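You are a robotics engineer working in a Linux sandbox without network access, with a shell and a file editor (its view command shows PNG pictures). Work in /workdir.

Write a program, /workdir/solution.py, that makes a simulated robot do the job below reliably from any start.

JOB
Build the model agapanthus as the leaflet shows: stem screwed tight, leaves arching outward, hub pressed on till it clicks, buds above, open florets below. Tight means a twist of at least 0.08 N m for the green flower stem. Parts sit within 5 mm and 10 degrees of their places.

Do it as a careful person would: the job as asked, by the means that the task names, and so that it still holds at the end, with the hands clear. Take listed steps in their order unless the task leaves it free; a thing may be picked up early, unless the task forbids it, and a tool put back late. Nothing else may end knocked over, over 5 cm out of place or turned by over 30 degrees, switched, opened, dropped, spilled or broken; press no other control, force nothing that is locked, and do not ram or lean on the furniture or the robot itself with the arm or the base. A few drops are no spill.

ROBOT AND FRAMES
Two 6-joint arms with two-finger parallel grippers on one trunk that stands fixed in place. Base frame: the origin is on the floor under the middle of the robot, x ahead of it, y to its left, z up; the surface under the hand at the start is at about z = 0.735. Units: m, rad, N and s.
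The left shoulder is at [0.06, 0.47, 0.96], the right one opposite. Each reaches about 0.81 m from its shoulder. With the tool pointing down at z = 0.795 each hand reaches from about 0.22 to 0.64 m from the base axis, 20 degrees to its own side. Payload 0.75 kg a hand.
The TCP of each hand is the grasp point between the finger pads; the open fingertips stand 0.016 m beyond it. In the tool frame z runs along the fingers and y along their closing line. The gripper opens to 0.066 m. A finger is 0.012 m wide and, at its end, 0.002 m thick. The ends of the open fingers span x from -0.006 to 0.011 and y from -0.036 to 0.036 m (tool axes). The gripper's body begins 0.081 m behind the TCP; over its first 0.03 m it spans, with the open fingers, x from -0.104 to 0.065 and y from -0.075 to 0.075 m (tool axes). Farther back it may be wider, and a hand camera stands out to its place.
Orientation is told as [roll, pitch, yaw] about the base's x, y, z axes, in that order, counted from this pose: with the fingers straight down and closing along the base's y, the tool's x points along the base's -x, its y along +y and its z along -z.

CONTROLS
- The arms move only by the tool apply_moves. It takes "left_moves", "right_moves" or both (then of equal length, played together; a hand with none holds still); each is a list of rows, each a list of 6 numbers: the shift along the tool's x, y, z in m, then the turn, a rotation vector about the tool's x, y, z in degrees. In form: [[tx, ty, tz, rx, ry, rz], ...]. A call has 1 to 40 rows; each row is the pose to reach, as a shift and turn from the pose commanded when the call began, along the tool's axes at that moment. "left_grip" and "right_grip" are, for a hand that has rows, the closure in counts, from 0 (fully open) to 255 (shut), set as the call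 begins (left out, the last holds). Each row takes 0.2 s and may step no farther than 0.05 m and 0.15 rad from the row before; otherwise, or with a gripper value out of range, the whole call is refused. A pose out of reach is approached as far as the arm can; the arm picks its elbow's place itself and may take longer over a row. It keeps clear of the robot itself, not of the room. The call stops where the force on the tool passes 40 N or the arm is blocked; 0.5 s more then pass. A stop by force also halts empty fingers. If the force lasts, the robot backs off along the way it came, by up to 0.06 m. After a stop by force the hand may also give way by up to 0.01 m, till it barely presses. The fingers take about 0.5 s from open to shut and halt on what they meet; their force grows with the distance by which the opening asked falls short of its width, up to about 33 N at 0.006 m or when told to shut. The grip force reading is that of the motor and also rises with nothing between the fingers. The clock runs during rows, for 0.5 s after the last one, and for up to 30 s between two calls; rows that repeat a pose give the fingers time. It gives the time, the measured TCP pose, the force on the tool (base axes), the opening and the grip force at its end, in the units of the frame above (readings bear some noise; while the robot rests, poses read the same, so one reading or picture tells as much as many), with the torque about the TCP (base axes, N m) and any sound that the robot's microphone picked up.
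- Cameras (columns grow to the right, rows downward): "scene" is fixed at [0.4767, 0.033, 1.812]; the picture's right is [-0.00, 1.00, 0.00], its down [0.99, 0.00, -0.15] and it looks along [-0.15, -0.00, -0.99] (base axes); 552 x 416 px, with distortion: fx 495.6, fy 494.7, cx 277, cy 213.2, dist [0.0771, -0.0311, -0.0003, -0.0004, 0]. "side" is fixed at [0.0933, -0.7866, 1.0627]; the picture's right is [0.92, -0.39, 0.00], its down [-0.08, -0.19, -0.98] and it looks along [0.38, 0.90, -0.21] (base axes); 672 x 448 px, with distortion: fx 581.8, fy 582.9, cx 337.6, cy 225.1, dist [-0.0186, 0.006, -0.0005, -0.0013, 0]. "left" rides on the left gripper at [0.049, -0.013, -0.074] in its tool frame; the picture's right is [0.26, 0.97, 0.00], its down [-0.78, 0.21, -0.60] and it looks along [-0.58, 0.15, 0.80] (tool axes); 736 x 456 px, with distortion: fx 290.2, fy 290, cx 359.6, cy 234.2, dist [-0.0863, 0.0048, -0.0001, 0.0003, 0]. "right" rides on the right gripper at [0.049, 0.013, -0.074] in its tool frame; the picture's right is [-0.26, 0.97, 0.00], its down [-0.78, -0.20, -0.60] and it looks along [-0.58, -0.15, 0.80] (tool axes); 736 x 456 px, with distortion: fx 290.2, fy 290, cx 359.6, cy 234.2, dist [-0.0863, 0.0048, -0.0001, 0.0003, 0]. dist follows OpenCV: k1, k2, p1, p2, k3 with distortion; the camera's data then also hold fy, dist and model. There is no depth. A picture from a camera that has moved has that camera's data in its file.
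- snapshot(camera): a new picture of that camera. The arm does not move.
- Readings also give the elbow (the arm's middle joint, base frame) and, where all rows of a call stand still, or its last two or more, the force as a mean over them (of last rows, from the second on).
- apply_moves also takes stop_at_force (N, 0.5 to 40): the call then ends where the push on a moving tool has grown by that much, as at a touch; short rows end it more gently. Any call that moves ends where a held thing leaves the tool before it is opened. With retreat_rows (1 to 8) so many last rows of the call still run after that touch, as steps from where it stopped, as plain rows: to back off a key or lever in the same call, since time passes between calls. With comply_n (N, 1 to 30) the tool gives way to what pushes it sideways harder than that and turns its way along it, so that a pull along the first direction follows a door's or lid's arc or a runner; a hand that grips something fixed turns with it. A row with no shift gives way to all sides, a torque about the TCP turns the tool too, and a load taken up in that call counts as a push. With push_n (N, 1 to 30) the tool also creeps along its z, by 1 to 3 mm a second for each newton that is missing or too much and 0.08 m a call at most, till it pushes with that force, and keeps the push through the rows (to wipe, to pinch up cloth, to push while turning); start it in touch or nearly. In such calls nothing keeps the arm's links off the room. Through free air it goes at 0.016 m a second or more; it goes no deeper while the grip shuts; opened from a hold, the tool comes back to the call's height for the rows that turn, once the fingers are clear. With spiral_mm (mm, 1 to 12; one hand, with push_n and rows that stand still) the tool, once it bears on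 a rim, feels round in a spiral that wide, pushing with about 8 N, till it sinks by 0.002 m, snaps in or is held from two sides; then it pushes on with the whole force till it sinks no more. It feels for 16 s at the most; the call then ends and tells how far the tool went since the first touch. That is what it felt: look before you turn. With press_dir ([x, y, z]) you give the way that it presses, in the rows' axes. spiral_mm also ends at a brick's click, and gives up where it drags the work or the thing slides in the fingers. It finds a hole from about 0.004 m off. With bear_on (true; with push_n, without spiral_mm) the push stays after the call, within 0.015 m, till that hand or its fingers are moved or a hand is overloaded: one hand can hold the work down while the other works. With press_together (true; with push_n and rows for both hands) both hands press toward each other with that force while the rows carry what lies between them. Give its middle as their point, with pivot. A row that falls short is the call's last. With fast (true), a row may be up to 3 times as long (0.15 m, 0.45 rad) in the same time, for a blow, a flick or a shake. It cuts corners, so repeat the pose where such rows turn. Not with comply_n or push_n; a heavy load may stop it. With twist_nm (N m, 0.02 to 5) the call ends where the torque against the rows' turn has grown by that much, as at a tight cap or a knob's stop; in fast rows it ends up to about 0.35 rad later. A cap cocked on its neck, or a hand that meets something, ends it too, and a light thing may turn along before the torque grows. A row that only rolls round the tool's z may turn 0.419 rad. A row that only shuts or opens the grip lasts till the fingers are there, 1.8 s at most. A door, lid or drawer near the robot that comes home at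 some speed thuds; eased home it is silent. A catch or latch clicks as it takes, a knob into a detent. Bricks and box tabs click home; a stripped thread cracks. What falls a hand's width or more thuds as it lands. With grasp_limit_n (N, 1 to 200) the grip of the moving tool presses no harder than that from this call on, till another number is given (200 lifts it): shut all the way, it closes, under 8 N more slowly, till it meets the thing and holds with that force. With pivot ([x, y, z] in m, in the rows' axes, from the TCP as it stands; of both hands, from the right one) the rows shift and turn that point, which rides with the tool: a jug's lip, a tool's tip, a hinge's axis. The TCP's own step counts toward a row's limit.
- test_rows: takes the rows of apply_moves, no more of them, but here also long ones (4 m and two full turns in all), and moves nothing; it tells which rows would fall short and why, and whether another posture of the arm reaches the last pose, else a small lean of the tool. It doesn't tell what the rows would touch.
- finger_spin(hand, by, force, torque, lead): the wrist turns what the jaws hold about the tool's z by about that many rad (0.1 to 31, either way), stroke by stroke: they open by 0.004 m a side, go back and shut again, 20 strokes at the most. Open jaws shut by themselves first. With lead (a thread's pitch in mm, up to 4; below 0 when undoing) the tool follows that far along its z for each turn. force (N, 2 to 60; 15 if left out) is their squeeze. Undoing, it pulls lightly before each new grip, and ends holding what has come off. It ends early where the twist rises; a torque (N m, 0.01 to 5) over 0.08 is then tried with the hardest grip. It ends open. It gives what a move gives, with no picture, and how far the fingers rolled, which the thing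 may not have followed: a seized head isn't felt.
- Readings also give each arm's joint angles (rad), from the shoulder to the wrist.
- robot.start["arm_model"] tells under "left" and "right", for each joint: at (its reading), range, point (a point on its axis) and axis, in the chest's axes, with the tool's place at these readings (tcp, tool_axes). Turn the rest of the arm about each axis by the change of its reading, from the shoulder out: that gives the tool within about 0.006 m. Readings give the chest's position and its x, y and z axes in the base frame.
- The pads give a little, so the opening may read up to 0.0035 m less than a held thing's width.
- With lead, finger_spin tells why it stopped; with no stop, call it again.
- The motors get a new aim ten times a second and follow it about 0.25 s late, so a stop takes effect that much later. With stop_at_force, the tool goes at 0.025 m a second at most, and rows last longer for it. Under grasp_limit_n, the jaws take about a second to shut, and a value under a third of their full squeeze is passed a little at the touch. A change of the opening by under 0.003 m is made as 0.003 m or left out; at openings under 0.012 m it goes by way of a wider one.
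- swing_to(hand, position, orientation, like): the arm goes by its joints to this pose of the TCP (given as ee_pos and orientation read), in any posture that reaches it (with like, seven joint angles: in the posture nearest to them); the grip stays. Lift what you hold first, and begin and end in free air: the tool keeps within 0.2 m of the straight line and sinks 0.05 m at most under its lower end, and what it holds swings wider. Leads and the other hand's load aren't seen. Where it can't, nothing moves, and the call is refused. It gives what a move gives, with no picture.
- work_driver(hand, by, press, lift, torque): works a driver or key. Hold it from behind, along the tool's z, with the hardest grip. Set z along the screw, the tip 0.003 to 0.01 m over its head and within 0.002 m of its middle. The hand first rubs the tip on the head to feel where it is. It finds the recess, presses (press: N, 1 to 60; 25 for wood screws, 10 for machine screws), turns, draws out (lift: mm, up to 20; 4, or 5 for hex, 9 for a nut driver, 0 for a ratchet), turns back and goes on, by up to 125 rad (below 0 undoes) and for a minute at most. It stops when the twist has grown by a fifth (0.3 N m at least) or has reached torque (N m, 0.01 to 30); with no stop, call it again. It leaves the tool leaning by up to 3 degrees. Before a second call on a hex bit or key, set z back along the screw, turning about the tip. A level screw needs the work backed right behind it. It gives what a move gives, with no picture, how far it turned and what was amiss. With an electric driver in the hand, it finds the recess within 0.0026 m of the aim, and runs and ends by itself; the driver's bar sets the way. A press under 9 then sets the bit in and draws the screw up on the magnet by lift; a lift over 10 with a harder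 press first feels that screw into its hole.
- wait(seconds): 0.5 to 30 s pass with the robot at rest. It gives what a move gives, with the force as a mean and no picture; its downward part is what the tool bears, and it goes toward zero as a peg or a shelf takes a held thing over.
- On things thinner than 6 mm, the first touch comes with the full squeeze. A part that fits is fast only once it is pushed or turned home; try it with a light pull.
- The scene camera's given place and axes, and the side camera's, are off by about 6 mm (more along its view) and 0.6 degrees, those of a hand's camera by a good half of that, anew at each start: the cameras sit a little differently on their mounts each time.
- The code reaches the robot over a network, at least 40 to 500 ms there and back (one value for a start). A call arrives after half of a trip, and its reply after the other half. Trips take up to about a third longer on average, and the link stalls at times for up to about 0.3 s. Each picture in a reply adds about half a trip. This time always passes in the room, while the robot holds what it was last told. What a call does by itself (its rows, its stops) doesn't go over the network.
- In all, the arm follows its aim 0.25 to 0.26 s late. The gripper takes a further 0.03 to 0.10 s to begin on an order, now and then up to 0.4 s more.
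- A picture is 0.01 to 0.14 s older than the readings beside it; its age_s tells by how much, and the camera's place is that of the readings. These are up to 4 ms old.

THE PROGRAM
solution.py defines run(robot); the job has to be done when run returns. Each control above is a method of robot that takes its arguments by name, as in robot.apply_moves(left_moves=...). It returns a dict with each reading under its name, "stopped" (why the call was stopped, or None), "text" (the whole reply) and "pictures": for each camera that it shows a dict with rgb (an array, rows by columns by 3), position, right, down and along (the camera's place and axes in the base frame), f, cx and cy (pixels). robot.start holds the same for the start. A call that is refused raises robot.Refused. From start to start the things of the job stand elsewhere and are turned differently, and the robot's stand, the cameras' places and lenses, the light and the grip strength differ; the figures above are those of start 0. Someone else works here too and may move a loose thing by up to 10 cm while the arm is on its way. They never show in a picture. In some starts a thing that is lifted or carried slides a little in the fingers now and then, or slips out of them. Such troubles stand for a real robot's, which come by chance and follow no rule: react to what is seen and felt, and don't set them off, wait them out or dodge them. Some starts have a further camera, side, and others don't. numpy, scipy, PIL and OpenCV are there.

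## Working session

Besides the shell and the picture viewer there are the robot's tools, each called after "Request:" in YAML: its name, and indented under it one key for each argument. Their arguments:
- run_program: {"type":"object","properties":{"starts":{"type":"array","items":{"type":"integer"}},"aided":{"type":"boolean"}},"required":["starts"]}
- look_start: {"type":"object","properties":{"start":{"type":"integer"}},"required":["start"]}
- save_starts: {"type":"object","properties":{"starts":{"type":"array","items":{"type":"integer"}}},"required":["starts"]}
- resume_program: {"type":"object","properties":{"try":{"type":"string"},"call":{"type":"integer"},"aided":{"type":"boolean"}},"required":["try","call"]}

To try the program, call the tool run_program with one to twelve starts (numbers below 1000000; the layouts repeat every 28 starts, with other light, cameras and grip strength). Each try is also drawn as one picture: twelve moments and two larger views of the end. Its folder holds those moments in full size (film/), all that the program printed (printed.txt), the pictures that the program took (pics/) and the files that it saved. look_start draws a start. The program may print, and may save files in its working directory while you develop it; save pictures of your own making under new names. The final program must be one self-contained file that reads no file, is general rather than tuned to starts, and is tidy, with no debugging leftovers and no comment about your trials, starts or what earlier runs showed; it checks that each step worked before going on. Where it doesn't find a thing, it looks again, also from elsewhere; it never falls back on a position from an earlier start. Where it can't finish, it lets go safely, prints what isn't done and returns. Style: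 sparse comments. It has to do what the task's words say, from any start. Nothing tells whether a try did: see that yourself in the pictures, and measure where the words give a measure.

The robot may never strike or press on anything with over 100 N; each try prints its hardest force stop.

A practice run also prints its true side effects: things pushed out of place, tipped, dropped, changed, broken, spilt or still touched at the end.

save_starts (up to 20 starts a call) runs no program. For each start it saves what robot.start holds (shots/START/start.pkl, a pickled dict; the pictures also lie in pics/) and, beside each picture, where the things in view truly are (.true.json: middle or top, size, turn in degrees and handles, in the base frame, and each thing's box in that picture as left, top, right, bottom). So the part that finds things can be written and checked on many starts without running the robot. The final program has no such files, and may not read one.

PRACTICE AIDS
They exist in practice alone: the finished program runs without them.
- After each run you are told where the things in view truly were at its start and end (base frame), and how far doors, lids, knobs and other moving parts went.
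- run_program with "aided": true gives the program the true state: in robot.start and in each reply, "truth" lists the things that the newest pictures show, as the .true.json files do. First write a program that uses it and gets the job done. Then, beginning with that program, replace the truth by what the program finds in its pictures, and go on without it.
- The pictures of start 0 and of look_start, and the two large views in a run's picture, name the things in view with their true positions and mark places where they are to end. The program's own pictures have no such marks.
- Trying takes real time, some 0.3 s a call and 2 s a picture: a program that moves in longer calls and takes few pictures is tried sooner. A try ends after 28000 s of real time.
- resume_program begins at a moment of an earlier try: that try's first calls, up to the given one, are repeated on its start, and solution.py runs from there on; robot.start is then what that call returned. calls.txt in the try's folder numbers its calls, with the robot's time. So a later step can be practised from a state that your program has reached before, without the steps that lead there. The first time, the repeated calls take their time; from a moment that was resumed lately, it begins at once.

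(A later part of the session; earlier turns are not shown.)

View /workdir/v/a.png

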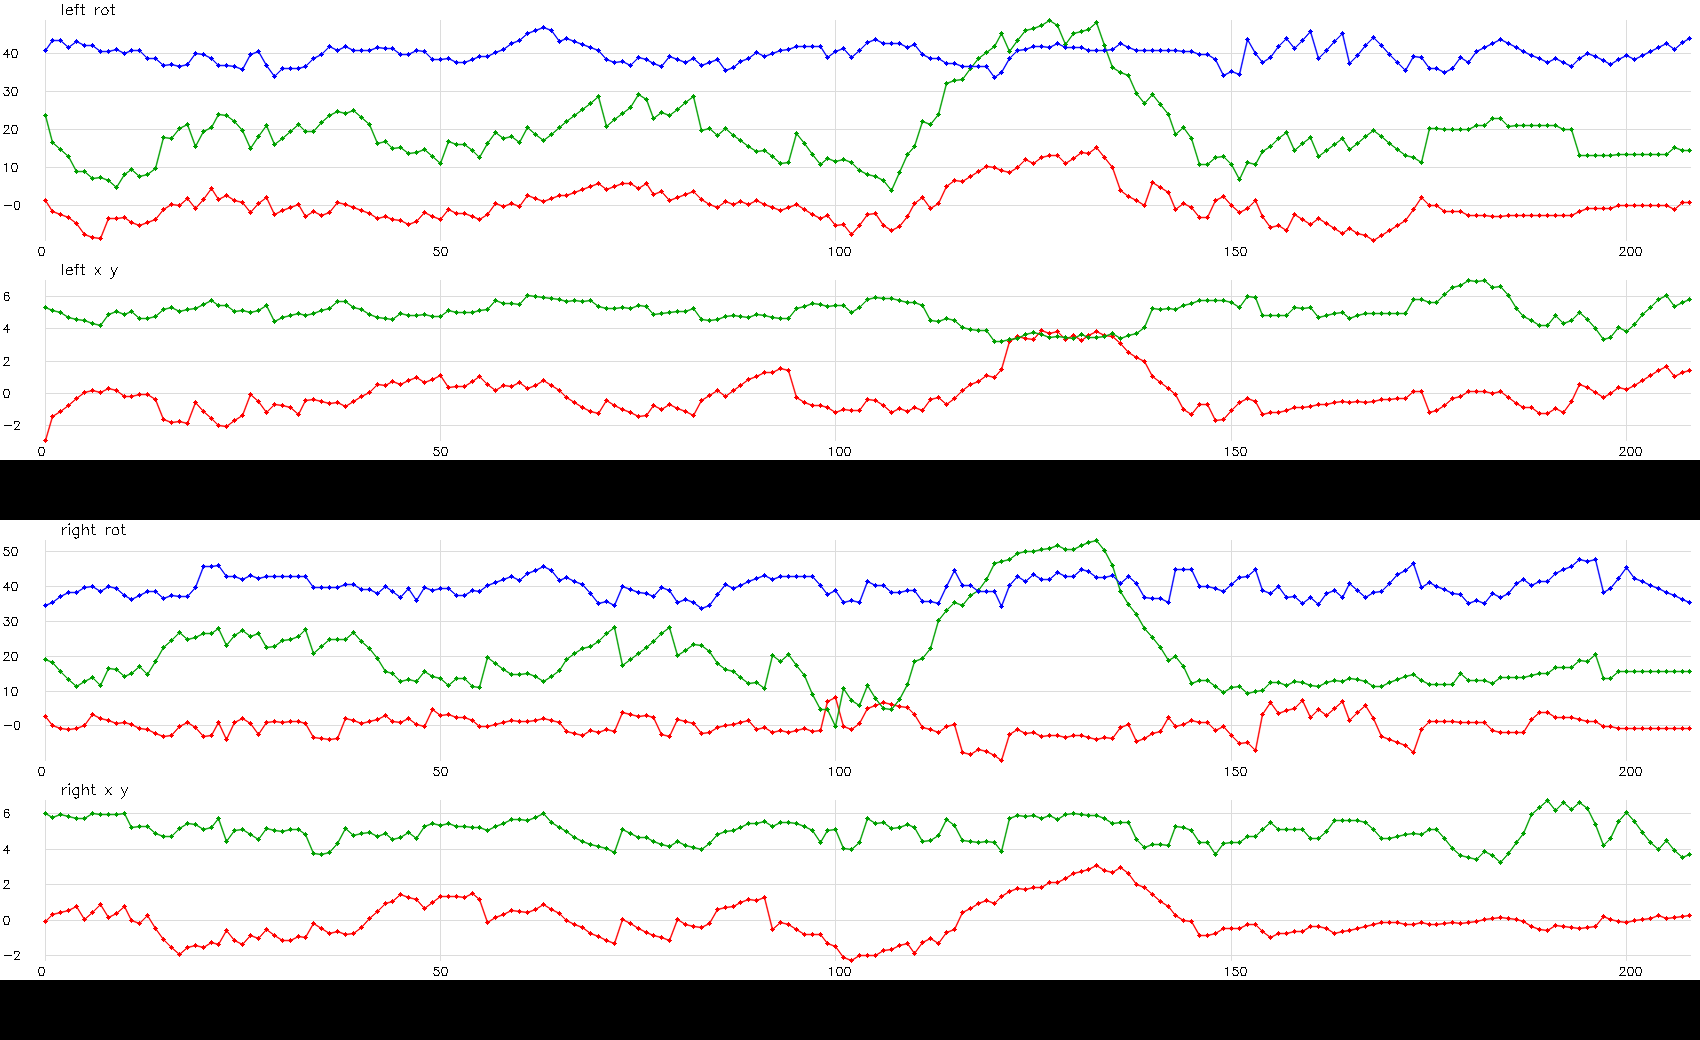

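```bash
cd /workdir && ls -la . src dev && wc -l src/*.py dev/*.py
```

```text
.:
total 256
drwxr-xr-x  9 agent agent  4096 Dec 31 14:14 .
drwxr-xr-x 22 root  root   4096 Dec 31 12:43 ..
-rw-r--r--  1 agent agent  2077 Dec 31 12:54 base.py
-rw-r--r--  1 agent agent   263 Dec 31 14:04 build.py
-rw-r--r--  1 agent agent 10844 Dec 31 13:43 cal13.pkl
drwxr-xr-x  2 agent agent  4096 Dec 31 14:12 dev
-rw-r--r--  1 agent agent   403 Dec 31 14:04 ed.py
-rw-r--r--  1 agent agent  2951 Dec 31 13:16 fitkin.py
-rw-r--r--  1 agent agent  2078 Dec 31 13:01 kin.py
-rw-r--r--  1 agent agent   692 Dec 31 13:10 ld.py
-rw-r--r--  1 agent agent   571 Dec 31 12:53 mont.py
-rw-r--r--  1 agent agent  2854 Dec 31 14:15 off.py
-rw-r--r--  1 agent agent  1912 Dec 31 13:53 p1.py
-rw-r--r--  1 agent agent  1808 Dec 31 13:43 par_new.pkl
drwxr-xr-x  2 agent agent  4096 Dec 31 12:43 pics
-rw-r--r--  1 agent agent  1154 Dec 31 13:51 plot.py
-rw-r--r--  1 agent agent  2631 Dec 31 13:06 probe_common.py
drwxr-xr-x 12 agent agent  4096 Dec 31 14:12 runs
-rw-r--r--  1 agent agent  2081 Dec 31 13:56 sfit.py
-rw-r--r--  1 agent agent  4864 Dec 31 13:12 sfm.py
-rw-r--r--  1 agent agent  3702 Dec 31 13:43 shapes0.py
drwxr-xr-x 30 agent agent  4096 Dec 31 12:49 shots
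-rw-r--r--  1 agent agent 72351 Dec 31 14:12 solution.py
drwxr-xr-x  2 agent agent  4096 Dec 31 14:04 src
drwxr-xr-x  3 agent agent  4096 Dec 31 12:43 start0
-rw-r--r--  1 agent agent   816 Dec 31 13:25 t1.py
-rw-r--r--  1 agent agent   902 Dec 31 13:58 t10.py
-rw-r--r--  1 agent agent   958 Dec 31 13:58 t11.py
-rw-r--r--  1 agent agent   799 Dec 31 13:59 t12.py
-rw-r--r--  1 agent agent   891 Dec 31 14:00 t13.py
-rw-r--r--  1 agent agent   769 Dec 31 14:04 t14.py
-rw-r--r--  1 agent agent   839 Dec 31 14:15 t15.py
-rw-r--r--  1 agent agent   903 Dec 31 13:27 t2.py
-rw-r--r--  1 agent agent  1234 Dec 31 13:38 t3.py
-rw-r--r--  1 agent agent  1469 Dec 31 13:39 t4.py
-rw-r--r--  1 agent agent  4751 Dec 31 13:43 t5.py
-rw-r--r--  1 agent agent   427 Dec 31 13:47 t6.py
-rw-r--r--  1 agent agent   830 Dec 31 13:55 t7.py
-rw-r--r--  1 agent agent  2216 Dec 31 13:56 t8.py
-rw-r--r--  1 agent agent  2183 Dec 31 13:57 t9.py
-rw-r--r--  1 agent agent   916 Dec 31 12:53 tab.py
drwxr-xr-x  2 agent agent  4096 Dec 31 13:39 v

dev:
total 20
drwxr-xr-x 2 agent agent 4096 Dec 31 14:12 .
drwxr-xr-x 9 agent agent 4096 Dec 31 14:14 ..
-rw-r--r-- 1 agent agent 3425 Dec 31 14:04 log.py
-rw-r--r-- 1 agent agent 1558 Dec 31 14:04 p2.py
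-rw-r--r-- 1 agent agent 1100 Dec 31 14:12 p3.py

src:
total 92
drwxr-xr-x 2 agent agent  4096 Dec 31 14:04 .
drwxr-xr-x 9 agent agent  4096 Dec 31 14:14 ..
-rw-r--r-- 1 agent agent  7128 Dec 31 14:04 10_geom.py
-rw-r--r-- 1 agent agent  4962 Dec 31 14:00 20_shapes.py
-rw-r--r-- 1 agent agent  5920 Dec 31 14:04 25_parts.py
-rw-r--r-- 1 agent agent 12276 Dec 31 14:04 30_views.py
-rw-r--r-- 1 agent agent  8698 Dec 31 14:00 35_fit.py
-rw-r--r-- 1 agent agent 10152 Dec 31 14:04 37_find.py
-rw-r--r-- 1 agent agent  5194 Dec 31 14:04 40_plan.py
-rw-r--r-- 1 agent agent  7575 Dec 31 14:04 50_motion.py
-rw-r--r-- 1 agent agent  5921 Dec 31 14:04 55_survey.py
  224 src/10_geom.py
  107 src/20_shapes.py
  106 src/25_parts.py
  244 src/30_views.py
  151 src/35_fit.py
  197 src/37_find.py
  102 src/40_plan.py
  150 src/50_motion.py
  122 src/55_survey.py
   58 dev/log.py
   22 dev/p2.py
   18 dev/p3.py
 1501 total
```

```bash
cd /workdir && cat src/00*.py src/10_geom.py src/20_shapes.py src/25_parts.py
```

```text
"""Builds the model agapanthus: stem, leaves, hub, buds and florets, in the leaflet's order."""
import itertools
from functools import cached_property

import cv2
import numpy as np
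from scipy import ndimage, sparse
from scipy.sparse.csgraph import connected_components, dijkstra
from scipy.spatial import ConvexHull, cKDTree
from scipy.spatial.transform import Rotation

norm = np.linalg.norm
EX, EY, EZ = np.eye(3)
TABLE = 0.735


# ---------------------------------------------------------------- geometry

def unit(v):
    v = np.asarray(v, float)
    return v / (norm(v, axis=-1, keepdims=True) + 1e-12)


def rot(v):
    return Rotation.from_rotvec(v).as_matrix()


def rotvec(R):
    return Rotation.from_matrix(R).as_rotvec()


def axis_rot(k, a):
    a = np.asarray(a, float)
    i, j = (k + 1) % 3, (k + 2) % 3
    R = np.zeros(a.shape + (3, 3))
    R[..., k, k] = 1
    R[..., i, i] = R[..., j, j] = np.cos(a)
    R[..., j, i] = np.sin(a)
    R[..., i, j] = -R[..., j, i]
    return R


def pose(R=np.eye(3), p=(0, 0, 0)):
    R, p = np.asarray(R, float), np.asarray(p, float)
    T = np.zeros(np.broadcast_shapes(R.shape[:-2], p.shape[:-1]) + (4, 4))
    T[..., :3, :3], T[..., :3, 3], T[..., 3, 3] = R, p, 1
    return T


def shift(p):
    return pose(p=p)


def spin(a, k=2):
    return pose(axis_rot(k, a))


def flipped(M):
    return np.swapaxes(M, -1, -2)


def inv(T):
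    R = flipped(T[..., :3, :3])
    return pose(R, -(R @ T[..., :3, 3:])[..., 0])


def carry(T, X):
    """Points X, given in the frame or frames T, in the frame that T is given in."""
    X = np.asarray(X, float)
    if X.ndim == 1:
        return T[..., :3, :3] @ X + T[..., :3, 3]
    return X @ flipped(T[..., :3, :3]) + T[..., None, :3, 3]


def nudged(T, twist):
    """T turned about its own origin and shifted, both along the outer axes."""
    return pose(rot(twist[..., :3]) @ T[:3, :3], T[:3, 3] + twist[..., 3:])


def twist_to(A, B):
    return np.concatenate([rotvec(B[..., :3, :3] @ flipped(A[..., :3, :3])), B[..., :3, 3] - A[..., :3, 3]], -1)


def skew(v):
    S = np.zeros(v.shape[:-1] + (3, 3))
    S[..., 0, 1], S[..., 0, 2], S[..., 1, 2] = -v[..., 2], v[..., 1], -v[..., 0]
    return S - flipped(S)


def angle(a, b):
    return np.arccos(np.clip(np.sum(unit(a) * unit(b), -1), -1, 1))


def wrap(a, period=2 * np.pi):
    return (a + period / 2) % period - period / 2


def frame(z, x):
    z = unit(z)
    y = unit(np.cross(z, x))
    return np.stack([np.cross(y, z), y, np.broadcast_to(z, y.shape)], -1)


def heading(T):
    return np.arctan2(T[1, 0], T[0, 0])


def grid(*axes):
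    return np.stack(np.meshgrid(*axes, indexing='ij'), -1).reshape(-1, len(axes))


def spread_out(points, count):
    """Numbers of points that lie far apart, beginning with the first."""
    chosen, distance = [0], np.inf
    while len(chosen) < min(count, len(points)):
        distance = np.minimum(distance, norm(points - points[chosen[-1]], axis=1))
        chosen.append(distance.argmax())
    return chosen


# -------------------------------------------------------------- kinematics

HANDS = ('left', 'right')
SIDE = {'left': -1.0, 'right': 1.0}
OTHER = {'left': 'right', 'right': 'left'}
UPPER_ARM, CRANK, FOREARM, HAND = 0.30585, 0.19596, 0.3, 0.1998
Q_LOW = np.array([-3.054, -1.815, 0.035, -3.054, -1.832, -3.054])
Q_HIGH = np.array([3.054, 1.221, 3.106, 3.054, 2.199, 3.054])
DOWN = np.diag([-1.0, 1.0, -1.0])
FLANGE = np.array([[0, 0, 1.0], [0, 1, 0], [-1, 0, 0]])


def shoulder(hand):
    return np.array([0.06, -0.47 * SIDE[hand], 0.96])


def chain(hand, q):
    """Tool pose, elbow and wrist at the joint angles q."""
    s = SIDE[hand]
    waist = axis_rot(2, s * q[..., 0])
    elbow = shoulder(hand) + UPPER_ARM * (waist @ axis_rot(1, q[..., 1] + CRANK))[..., 2]
    fore = waist @ axis_rot(1, q[..., 1] + q[..., 2] - np.pi / 2)
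    wrist = elbow + FOREARM * fore[..., 0]
    R = fore @ axis_rot(0, s * q[..., 3]) @ axis_rot(1, q[..., 4]) @ axis_rot(0, s * q[..., 5]) @ FLANGE
    return pose(R, wrist + HAND * R[..., 2]), elbow, wrist


def fk(hand, q):
    return chain(hand, q)[0]


def ik(hand, T, bend=1.0):
    """Joint angles for the tool poses T with the wrist bent to the side `bend`, and the arm's stretch."""
    s = SIDE[hand]
    w = T[..., :3, 3] - HAND * T[..., :3, 2] - shoulder(hand)
    level, stretch = np.hypot(w[..., 0], w[..., 1]), norm(w, axis=-1)
    waist = np.arctan2(w[..., 1], w[..., 0])
    lift = np.arccos(np.clip((UPPER_ARM ** 2 + stretch ** 2 - FOREARM ** 2) / (2 * UPPER_ARM * stretch), -1, 1))
    fold = np.arccos(np.clip((stretch ** 2 - UPPER_ARM ** 2 - FOREARM ** 2) / (2 * UPPER_ARM * FOREARM), -1, 1))
    q1, q2 = np.arctan2(level, w[..., 2]) - lift - CRANK, fold + CRANK
    M = flipped(axis_rot(2, waist) @ axis_rot(1, q1 + q2 - np.pi / 2)) @ T[..., :3, :3] @ FLANGE.T
    q3 = np.arctan2(bend * M[..., 1, 0], -bend * M[..., 2, 0])
    q4 = bend * np.arccos(np.clip(M[..., 0, 0], -1, 1))
    q5 = np.arctan2(bend * M[..., 0, 1], bend * M[..., 0, 2])
    return np.stack([s * waist, q1, q2, s * q3, q4, s * q5], -1), stretch


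def jacobian(hand, q):
    return twist_to(fk(hand, q), fk(hand, q + 1e-5 * np.eye(6))).T / 1e-5


def sharpened(hand, q, T):
    """The coarse joint readings q, improved by the finer reading T of the tool's pose."""
    w = np.repeat([0.7, 5.0], 3)
    J = jacobian(hand, q) * w[:, None]
    return q + np.linalg.solve(J.T @ J + np.eye(6), J.T @ (w * twist_to(fk(hand, q), T)))


def read_pose(reply, hand):
    return pose(Rotation.from_euler('xyz', reply[hand + '_orientation']).as_matrix() @ DOWN, reply[hand + '_ee_pos'])


def read_joints(reply, hand):
    return sharpened(hand, np.delete(reply[hand + '_joint angles'], 2), read_pose(reply, hand))


def given_pose(picture):
    axes = np.array([picture['right'], picture['down'], picture['along']], float).T
    return pose(Rotation.from_matrix(axes).as_matrix(), picture['position'])


class Calibration:
    """How an arm differs from its readings: joint zeros, the seat of its base and that of its camera."""
    SPREAD = np.r_[0.015, 0.01, 0.01, 0.06, 0.03, 0.08, [0.002] * 3, [0.004] * 3, [0.008] * 3, [0.004] * 3]

    def __init__(self, hand, mount):
        self.hand, self.given_mount = hand, mount
        self.set(np.zeros(18))

    def set(self, errors):
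        self.errors = errors
        self.zeros = errors[:6]
        seat = shift(shoulder(self.hand))
        self.base = nudged(seat, errors[6:12]) @ inv(seat)
        self.mount = nudged(self.given_mount, errors[12:])

    def tool(self, q):
        return self.base @ fk(self.hand, q + self.zeros)

    def camera(self, q):
        return self.tool(q) @ self.mount

    def joints(self, T, bend=1.0):
        q, stretch = ik(self.hand, inv(self.base) @ T, bend)
        return wrap(q - self.zeros), stretch

    def camera_slopes(self, qs):
        errors, T = self.errors, self.camera(qs)
        slopes = []
        for step in 1e-5 * np.eye(18):
            self.set(errors + step)
            slopes.append(twist_to(T, self.camera(qs)) / 1e-5)
        self.set(errors)
        return np.stack(slopes, -1)


# ------------------------------------------------------------------ shapes

def loft(rings, tone):
    """A closed body through a row of equal polygons. Bodies without a tone only hide what is behind them."""
    rings = np.asarray(rings, float)
    m, k = rings.shape[:2]
    a = (np.arange(m - 1)[:, None] * k + np.arange(k)).ravel()
    b = a - a % k + (a + 1) % k
    fan = np.c_[np.zeros(k - 2, int), np.arange(1, k - 1), np.arange(2, k)]
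    faces = np.r_[np.c_[a, b, b + k], np.c_[a, b + k, a + k], fan[:, ::-1], fan + (m - 1) * k]
    corners = rings.reshape(-1, 3)
    if np.linalg.det(corners[faces]).sum() < 0:
        faces = faces[:, ::-1]
    return corners, faces, tone


def lathe(profile, tone, T=np.eye(4), sides=12):
    """A turned body from (radius, height) pairs in mm."""
    circle = axis_rot(2, np.arange(sides) * 2 * np.pi / sides)[..., 0] * (1 + 1.65 / sides ** 2)
    return loft([carry(T, (r * circle + z * EZ) / 1000) for r, z in profile], tone)


def oblong(x0, x1, y0, y1, z):
    return np.array([[x0, y0, z], [x1, y0, z], [x1, y1, z], [x0, y1, z]]) / 1000


def block(x0, x1, y0, y1, z0, z1, tone=None, T=np.eye(4)):
    return loft([carry(T, oblong(x0, x1, y0, y1, z)) for z in (z0, z1)], tone)


def strap(spine):
    """A leaf from rows of (outward, height, width, thickness) in mm."""
    spine = np.array(spine) / 1000
    middle = np.c_[spine[:, 0], 0 * spine[:, 0], spine[:, 1]]
    along = unit(np.diff(middle, axis=0))
    face = np.cross(EY, unit(np.r_[along[:1], along] + np.r_[along, along[-1:]]))
    corners = [middle + a * face * spine[:, 3:] / 2 + b * EY * spine[:, 2:3] / 2
               for a, b in ((-1, -1), (1, -1), (1, 1), (-1, 1))]
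    return loft(np.stack(corners, 1), 'green')


def packed(corners, largest=0.016):
    """Balls (x, y, z, radius) that fill a loft of quadrangles."""
    balls = []
    for cell in itertools.pairwise(corners.reshape(-1, 4, 3)[:, [[0, 1], [3, 2]]]):
        cell = np.array(cell)
        sizes = np.array([norm(np.diff(cell, axis=k), axis=-1).mean() for k in range(3)])
        counts = np.maximum(np.rint(sizes / np.clip(sizes.min(), 0.004, largest)), 1)
        share = grid(*[(np.arange(n) + 0.5) / n for n in counts])
        centres = np.einsum('ni,nj,nk,ijkd->nd', *np.stack([1 - share.T, share.T], -1), cell)
        balls.append(np.c_[centres, np.full(len(centres), 0.39 * norm(sizes / counts))])
    return np.concatenate(balls)


class Mesh:
    def __init__(self, *bodies, grain=0.003):
        self.bodies, self.grain = bodies, grain
        self.triangles = np.concatenate([corners[faces] for corners, faces, _ in bodies])
        points = self.triangles.reshape(-1, 3)
        self.middle = (points.min(0) + points.max(0)) / 2
        self.radius = norm(points - self.middle, axis=1).max()
        ends, normals, tones = [np.zeros((0, 2, 3))], [np.zeros((0, 2, 3))], []
        for corners, faces, tone in bodies:
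            if tone is None:
                continue
            a, b, c = corners[faces].transpose(1, 0, 2)
            edges = np.sort(faces[:, [[0, 1], [1, 2], [2, 0]]].reshape(-1, 2), 1)
            twins = np.lexsort(edges.T).reshape(-1, 2)
            sides = unit(np.cross(b - a, c - a) * 1e6)[twins // 3]
            bent = angle(sides[:, 0], sides[:, 1]) > 0.02
            ends.append(corners[edges[twins[bent, 0]]])
            normals.append(sides[bent])
            tones += [tone] * bent.sum()
        self.ends, self.normals, self.tones = np.concatenate(ends), np.concatenate(normals), np.array(tones)
        self.sharp = angle(self.normals[:, 0], self.normals[:, 1]) > 1.0

    @cached_property
    def skins(self):
        """For each body, points about one grain apart all over it."""
        skins = []
        for corners, faces, _ in self.bodies:
            points = [corners]
            for triangle in corners[faces]:
                a, b, c = np.roll(triangle, -norm(triangle[[1, 2, 0]] - triangle[[2, 0, 1]], axis=1).argmax(), 0)
                share = grid(*[np.linspace(0, 1, 2 + int(1.2 * norm(end - a) / self.grain)) for end in (b, c)])
                points.append(a + share[share.sum(1) <= 1] @ [b - a, c - a])
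            points = np.concatenate(points)
            skins.append(points[np.unique(np.rint(points / self.grain) @ [1, 1e3, 1e6], return_index=True)[1]])
        return skins

    @cached_property
    def skin(self):
        return np.concatenate(self.skins)

    @cached_property
    def probes(self):
        """Well spread points just under the surface, by tone."""
        probes = {}
        for tone in ('green', 'blue'):
            skins = [skin for skin, body in zip(self.skins, self.bodies) if body[2] == tone]
            if skins:
                skin = np.concatenate(skins)
                chosen = skin[spread_out(skin, int(np.clip(len(skin) / 8, 14, 40)))]
                probes[tone] = (chosen + skin[cKDTree(skin).query(chosen, 10)[1]].mean(1)) / 2
        return probes


# ------------------------------------------------------- the kit and the robot

class Kind:
    """A sort of thing. Its origin is the middle of its foot, and z points up its axis."""

    def __init__(self, name, *bodies, grain=0.003, round=False, centre=None):
        self.name, self.round = name, round
        self.mesh = Mesh(*bodies, grain=grain)
        self.centre = self.mesh.middle if centre is None else np.array(centre) / 1000

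    @cached_property
    def rests(self):
        """Poses in which it could lie on the plane z = 0."""
        faces = np.unique(ConvexHull(self.mesh.triangles.reshape(-1, 3)).equations.round(4), axis=0)
        height = -(faces[:, :3] @ self.centre + faces[:, 3])
        below = self.centre + height[:, None] * faces[:, :3]
        faces = faces[(below @ faces[:, :3].T + faces[:, 3]).max(1) < 0.001]
        return pose(flipped(frame(-faces[:, :3], [0.9, 0.3, 0.2])), -faces[:, 3:] * EZ)


class Thing:
    """A thing with its pose: in the room, or in the tool frame of the hand that holds it."""

    def __init__(self, kind, T, holder=None):
        self.kind, self.mesh, self.T, self.holder = kind, kind.mesh, T, holder
        self.doubt = None

    def seen_in(self, view):
        return view.stations[self.holder].tool @ self.T if self.holder else self.T

    @property
    def centre(self):
        return carry(self.T, self.kind.centre)


def socket(tilt, turn):
    return shift(0.0275 * EZ) @ spin(np.radians(turn)) @ spin(np.radians(tilt), 1)


BUD_TUBES = [socket(0, 0)] + [socket(32, 36 + 72 * k) for k in range(5)]
FLORET_TUBES = [socket(62, 72 * k) for k in range(5)]
SLOTS = [spin(k * np.pi / 2) @ shift([0.032, 0, 0.0394]) for k in range(4)]
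BOARD_HOLES = shift(np.delete(grid((-70, 0, 70), (-97.5, -32.5, 32.5, 97.5), (4,)), 8, 0) / 1000)
RACK_SLOTS = shift(grid((-75, -25, 25, 75), (0,), (3.7,)) / 1000) @ spin(-np.pi / 2)
RACK_PEGS = shift(grid((55, -55), (58,), (3.8,)) / 1000)
LEAN = np.radians(15)

BENCH = Kind('bench', block(-350, 145, -484, 484, -20, 0, 'grey'), block(0, 4, -210, 210, 0, 300, 'grey', spin(LEAN, 1)),
             block(160, 162, -600, 600, 0, 480), block(15, 160, -560, 560, 485, 700), grain=0.012)
BOARD = Kind('bud board', block(-95, 95, -125, 125, 0, 24.6, 'wood'), grain=0.005)
RACK = Kind('leaf rack', block(-100, 100, -89.3, 15.4, 0, 23, 'wood'), block(-100, 100, 14.4, 85, 0, 3.5, 'wood'),
            *[lathe([(2.8, 0), (2.8, 10)], None, peg, 6) for peg in RACK_PEGS], grain=0.005)
PLINTH = Kind('plinth', block(-55, 55, -55, 55, 0, 23.3, 'grey'), block(-50, 50, -50, 50, 23.3, 39.4, 'grey'),
              lathe([(2.94, 38.4), (2.94, 49.1), (1.94, 51.6)], 'grey'),
              *[block(-1.95, 1.95, -7.6, 7.6, 0, 0.01, 'hole', slot) for slot in SLOTS], grain=0.004)
STEM = Kind('stem', lathe([(12.4, 0), (12.4, 13.4)], 'green'), lathe([(6.6, 12.4), (6.6, 134.5)], 'green', sides=16),
            lathe([(3.9, 133.5), (3.9, 142.4), (2.5, 145.2)], 'green'), round=True, centre=(0, 0, 58))
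LEAF = Kind('leaf', strap([(0, 0, 14, 2.85), (0, 20.9, 15, 2.85), (0.3, 39.3, 18, 2.7), (5.7, 59.1, 20, 2.5),
                           (16.9, 76.6, 20, 2.3), (34, 88.3, 18.1, 2.1), (53.2, 92, 13.1, 1.9), (70.7, 87.7, 2.5, 1.7)]),
            centre=(13, 0, 53))
HUB = Kind('hub', lathe([(7.3, 0), (7.3, 22.5)], 'green'),
           lathe([(13 * np.sin(a), 27.5 - 13 * np.cos(a)) for a in np.linspace(0.4, 2.2, 6)], 'green', sides=16),
           *[lathe([(4.6, 9), (4.6, 27), (3.7, 27), (2.5, 22), (0.1, 15)], 'green', T) for T in BUD_TUBES + FLORET_TUBES],
           centre=(0, 0, 31))
BUD = Kind('bud', lathe([(1.4, 0), (2.2, 2.5), (2.2, 40.6)], 'green'),
           lathe([(2.27, 37.6), (3.5, 44), (5.7, 52), (6.8, 60), (6.9, 67), (5.5, 73), (2.85, 76.5), (1.2, 77.5)], 'blue'),
           round=True, centre=(0, 0, 55))
FLORET = Kind('floret', lathe([(1.4, 0), (2.25, 2.5), (2.25, 39.8)], 'green'),
              lathe([(2.1, 37.8), (3.5, 40.8), (5.6, 46), (6.2, 53), (6.2, 60)], 'blue'),
              lathe([(7.5, 59), (11, 68), (18, 75)], None), round=True, centre=(0, 0, 48))


def finger(*rings, tone=None, side=1, opening=0.0):
    return loft([(oblong(*ring) + EY * opening / 2) * [1, side, 1] for ring in rings], tone)


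PAD = np.array([0.003, 0, 0.01])
TIP, KNUCKLE = np.array([-1.45, 8.5, -0.1, 1.55, 15.2]), np.array([-19.2, 17.9, 4.9, 23.3, -33])
FINGER_ROOT = ((-20, 19, 4, 24, -31), (-24, 23, 4.5, 29, -37), (-28, 27, 5, 30, -47), (-24, 24, 6, 31, -75))
FINGERS = {side: Mesh(finger(TIP + [-1, 1, -0.2, 1, 1], *FINGER_ROOT, side=side), grain=0.005) for side in (1, -1)}
PALM = Mesh(block(-36, 29, -78, 78, -100, -76), block(29, 63, -27, 27, -90, -76), block(-114, -40, -25, 25, -135, -96),
            block(-40, 22, -27, 27, -132, -100), grain=0.008)
LINKS = [Mesh(block(-a, a, -a, a, -20, 1000 * length + b), grain=0.012)
         for a, b, length in ((36, 30, UPPER_ARM), (28, 20, FOREARM), (27, -130, HAND))]
FINGER_BALLS = packed(finger(*[TIP + share * (KNUCKLE - TIP) for share in (0, 0.08, 0.18, 0.32, 0.5, 0.72, 1)],
                             *FINGER_ROOT[2:])[0])
PALM_BALLS = np.concatenate([packed(body[0], 0.02) for body in PALM.bodies])


def arm_meshes(hand, q, tool, opening):
    """The (mesh, pose) pairs of an arm, fingers first."""
    joints = np.array([shoulder(hand), *chain(hand, q)[1:], tool[:3, 3]])
    links = pose(frame(np.diff(joints, axis=0), [0.01, 0.02, 1]), joints[:3])
    return [(mesh, tool @ shift(side * EY * opening / 2)) for side, mesh in FINGERS.items()] + [(PALM, tool), *zip(LINKS, links)]


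def hand_balls(opening):
    one = FINGER_BALLS + [0, opening / 2, 0, 0]
    return np.r_[one, one * [1, -1, 1, 1], PALM_BALLS, grid((0,), (0,), (-0.15, -0.175, -0.2), (0.037,))]


def load_balls(kind, T):
    points = kind.mesh.skin[np.unique(np.rint(kind.mesh.skin / 0.008), axis=0, return_index=True)[1]]
    return np.c_[carry(T, points), np.full(len(points), 0.002)]cat: 'src/00*.py': No such file or directory
```

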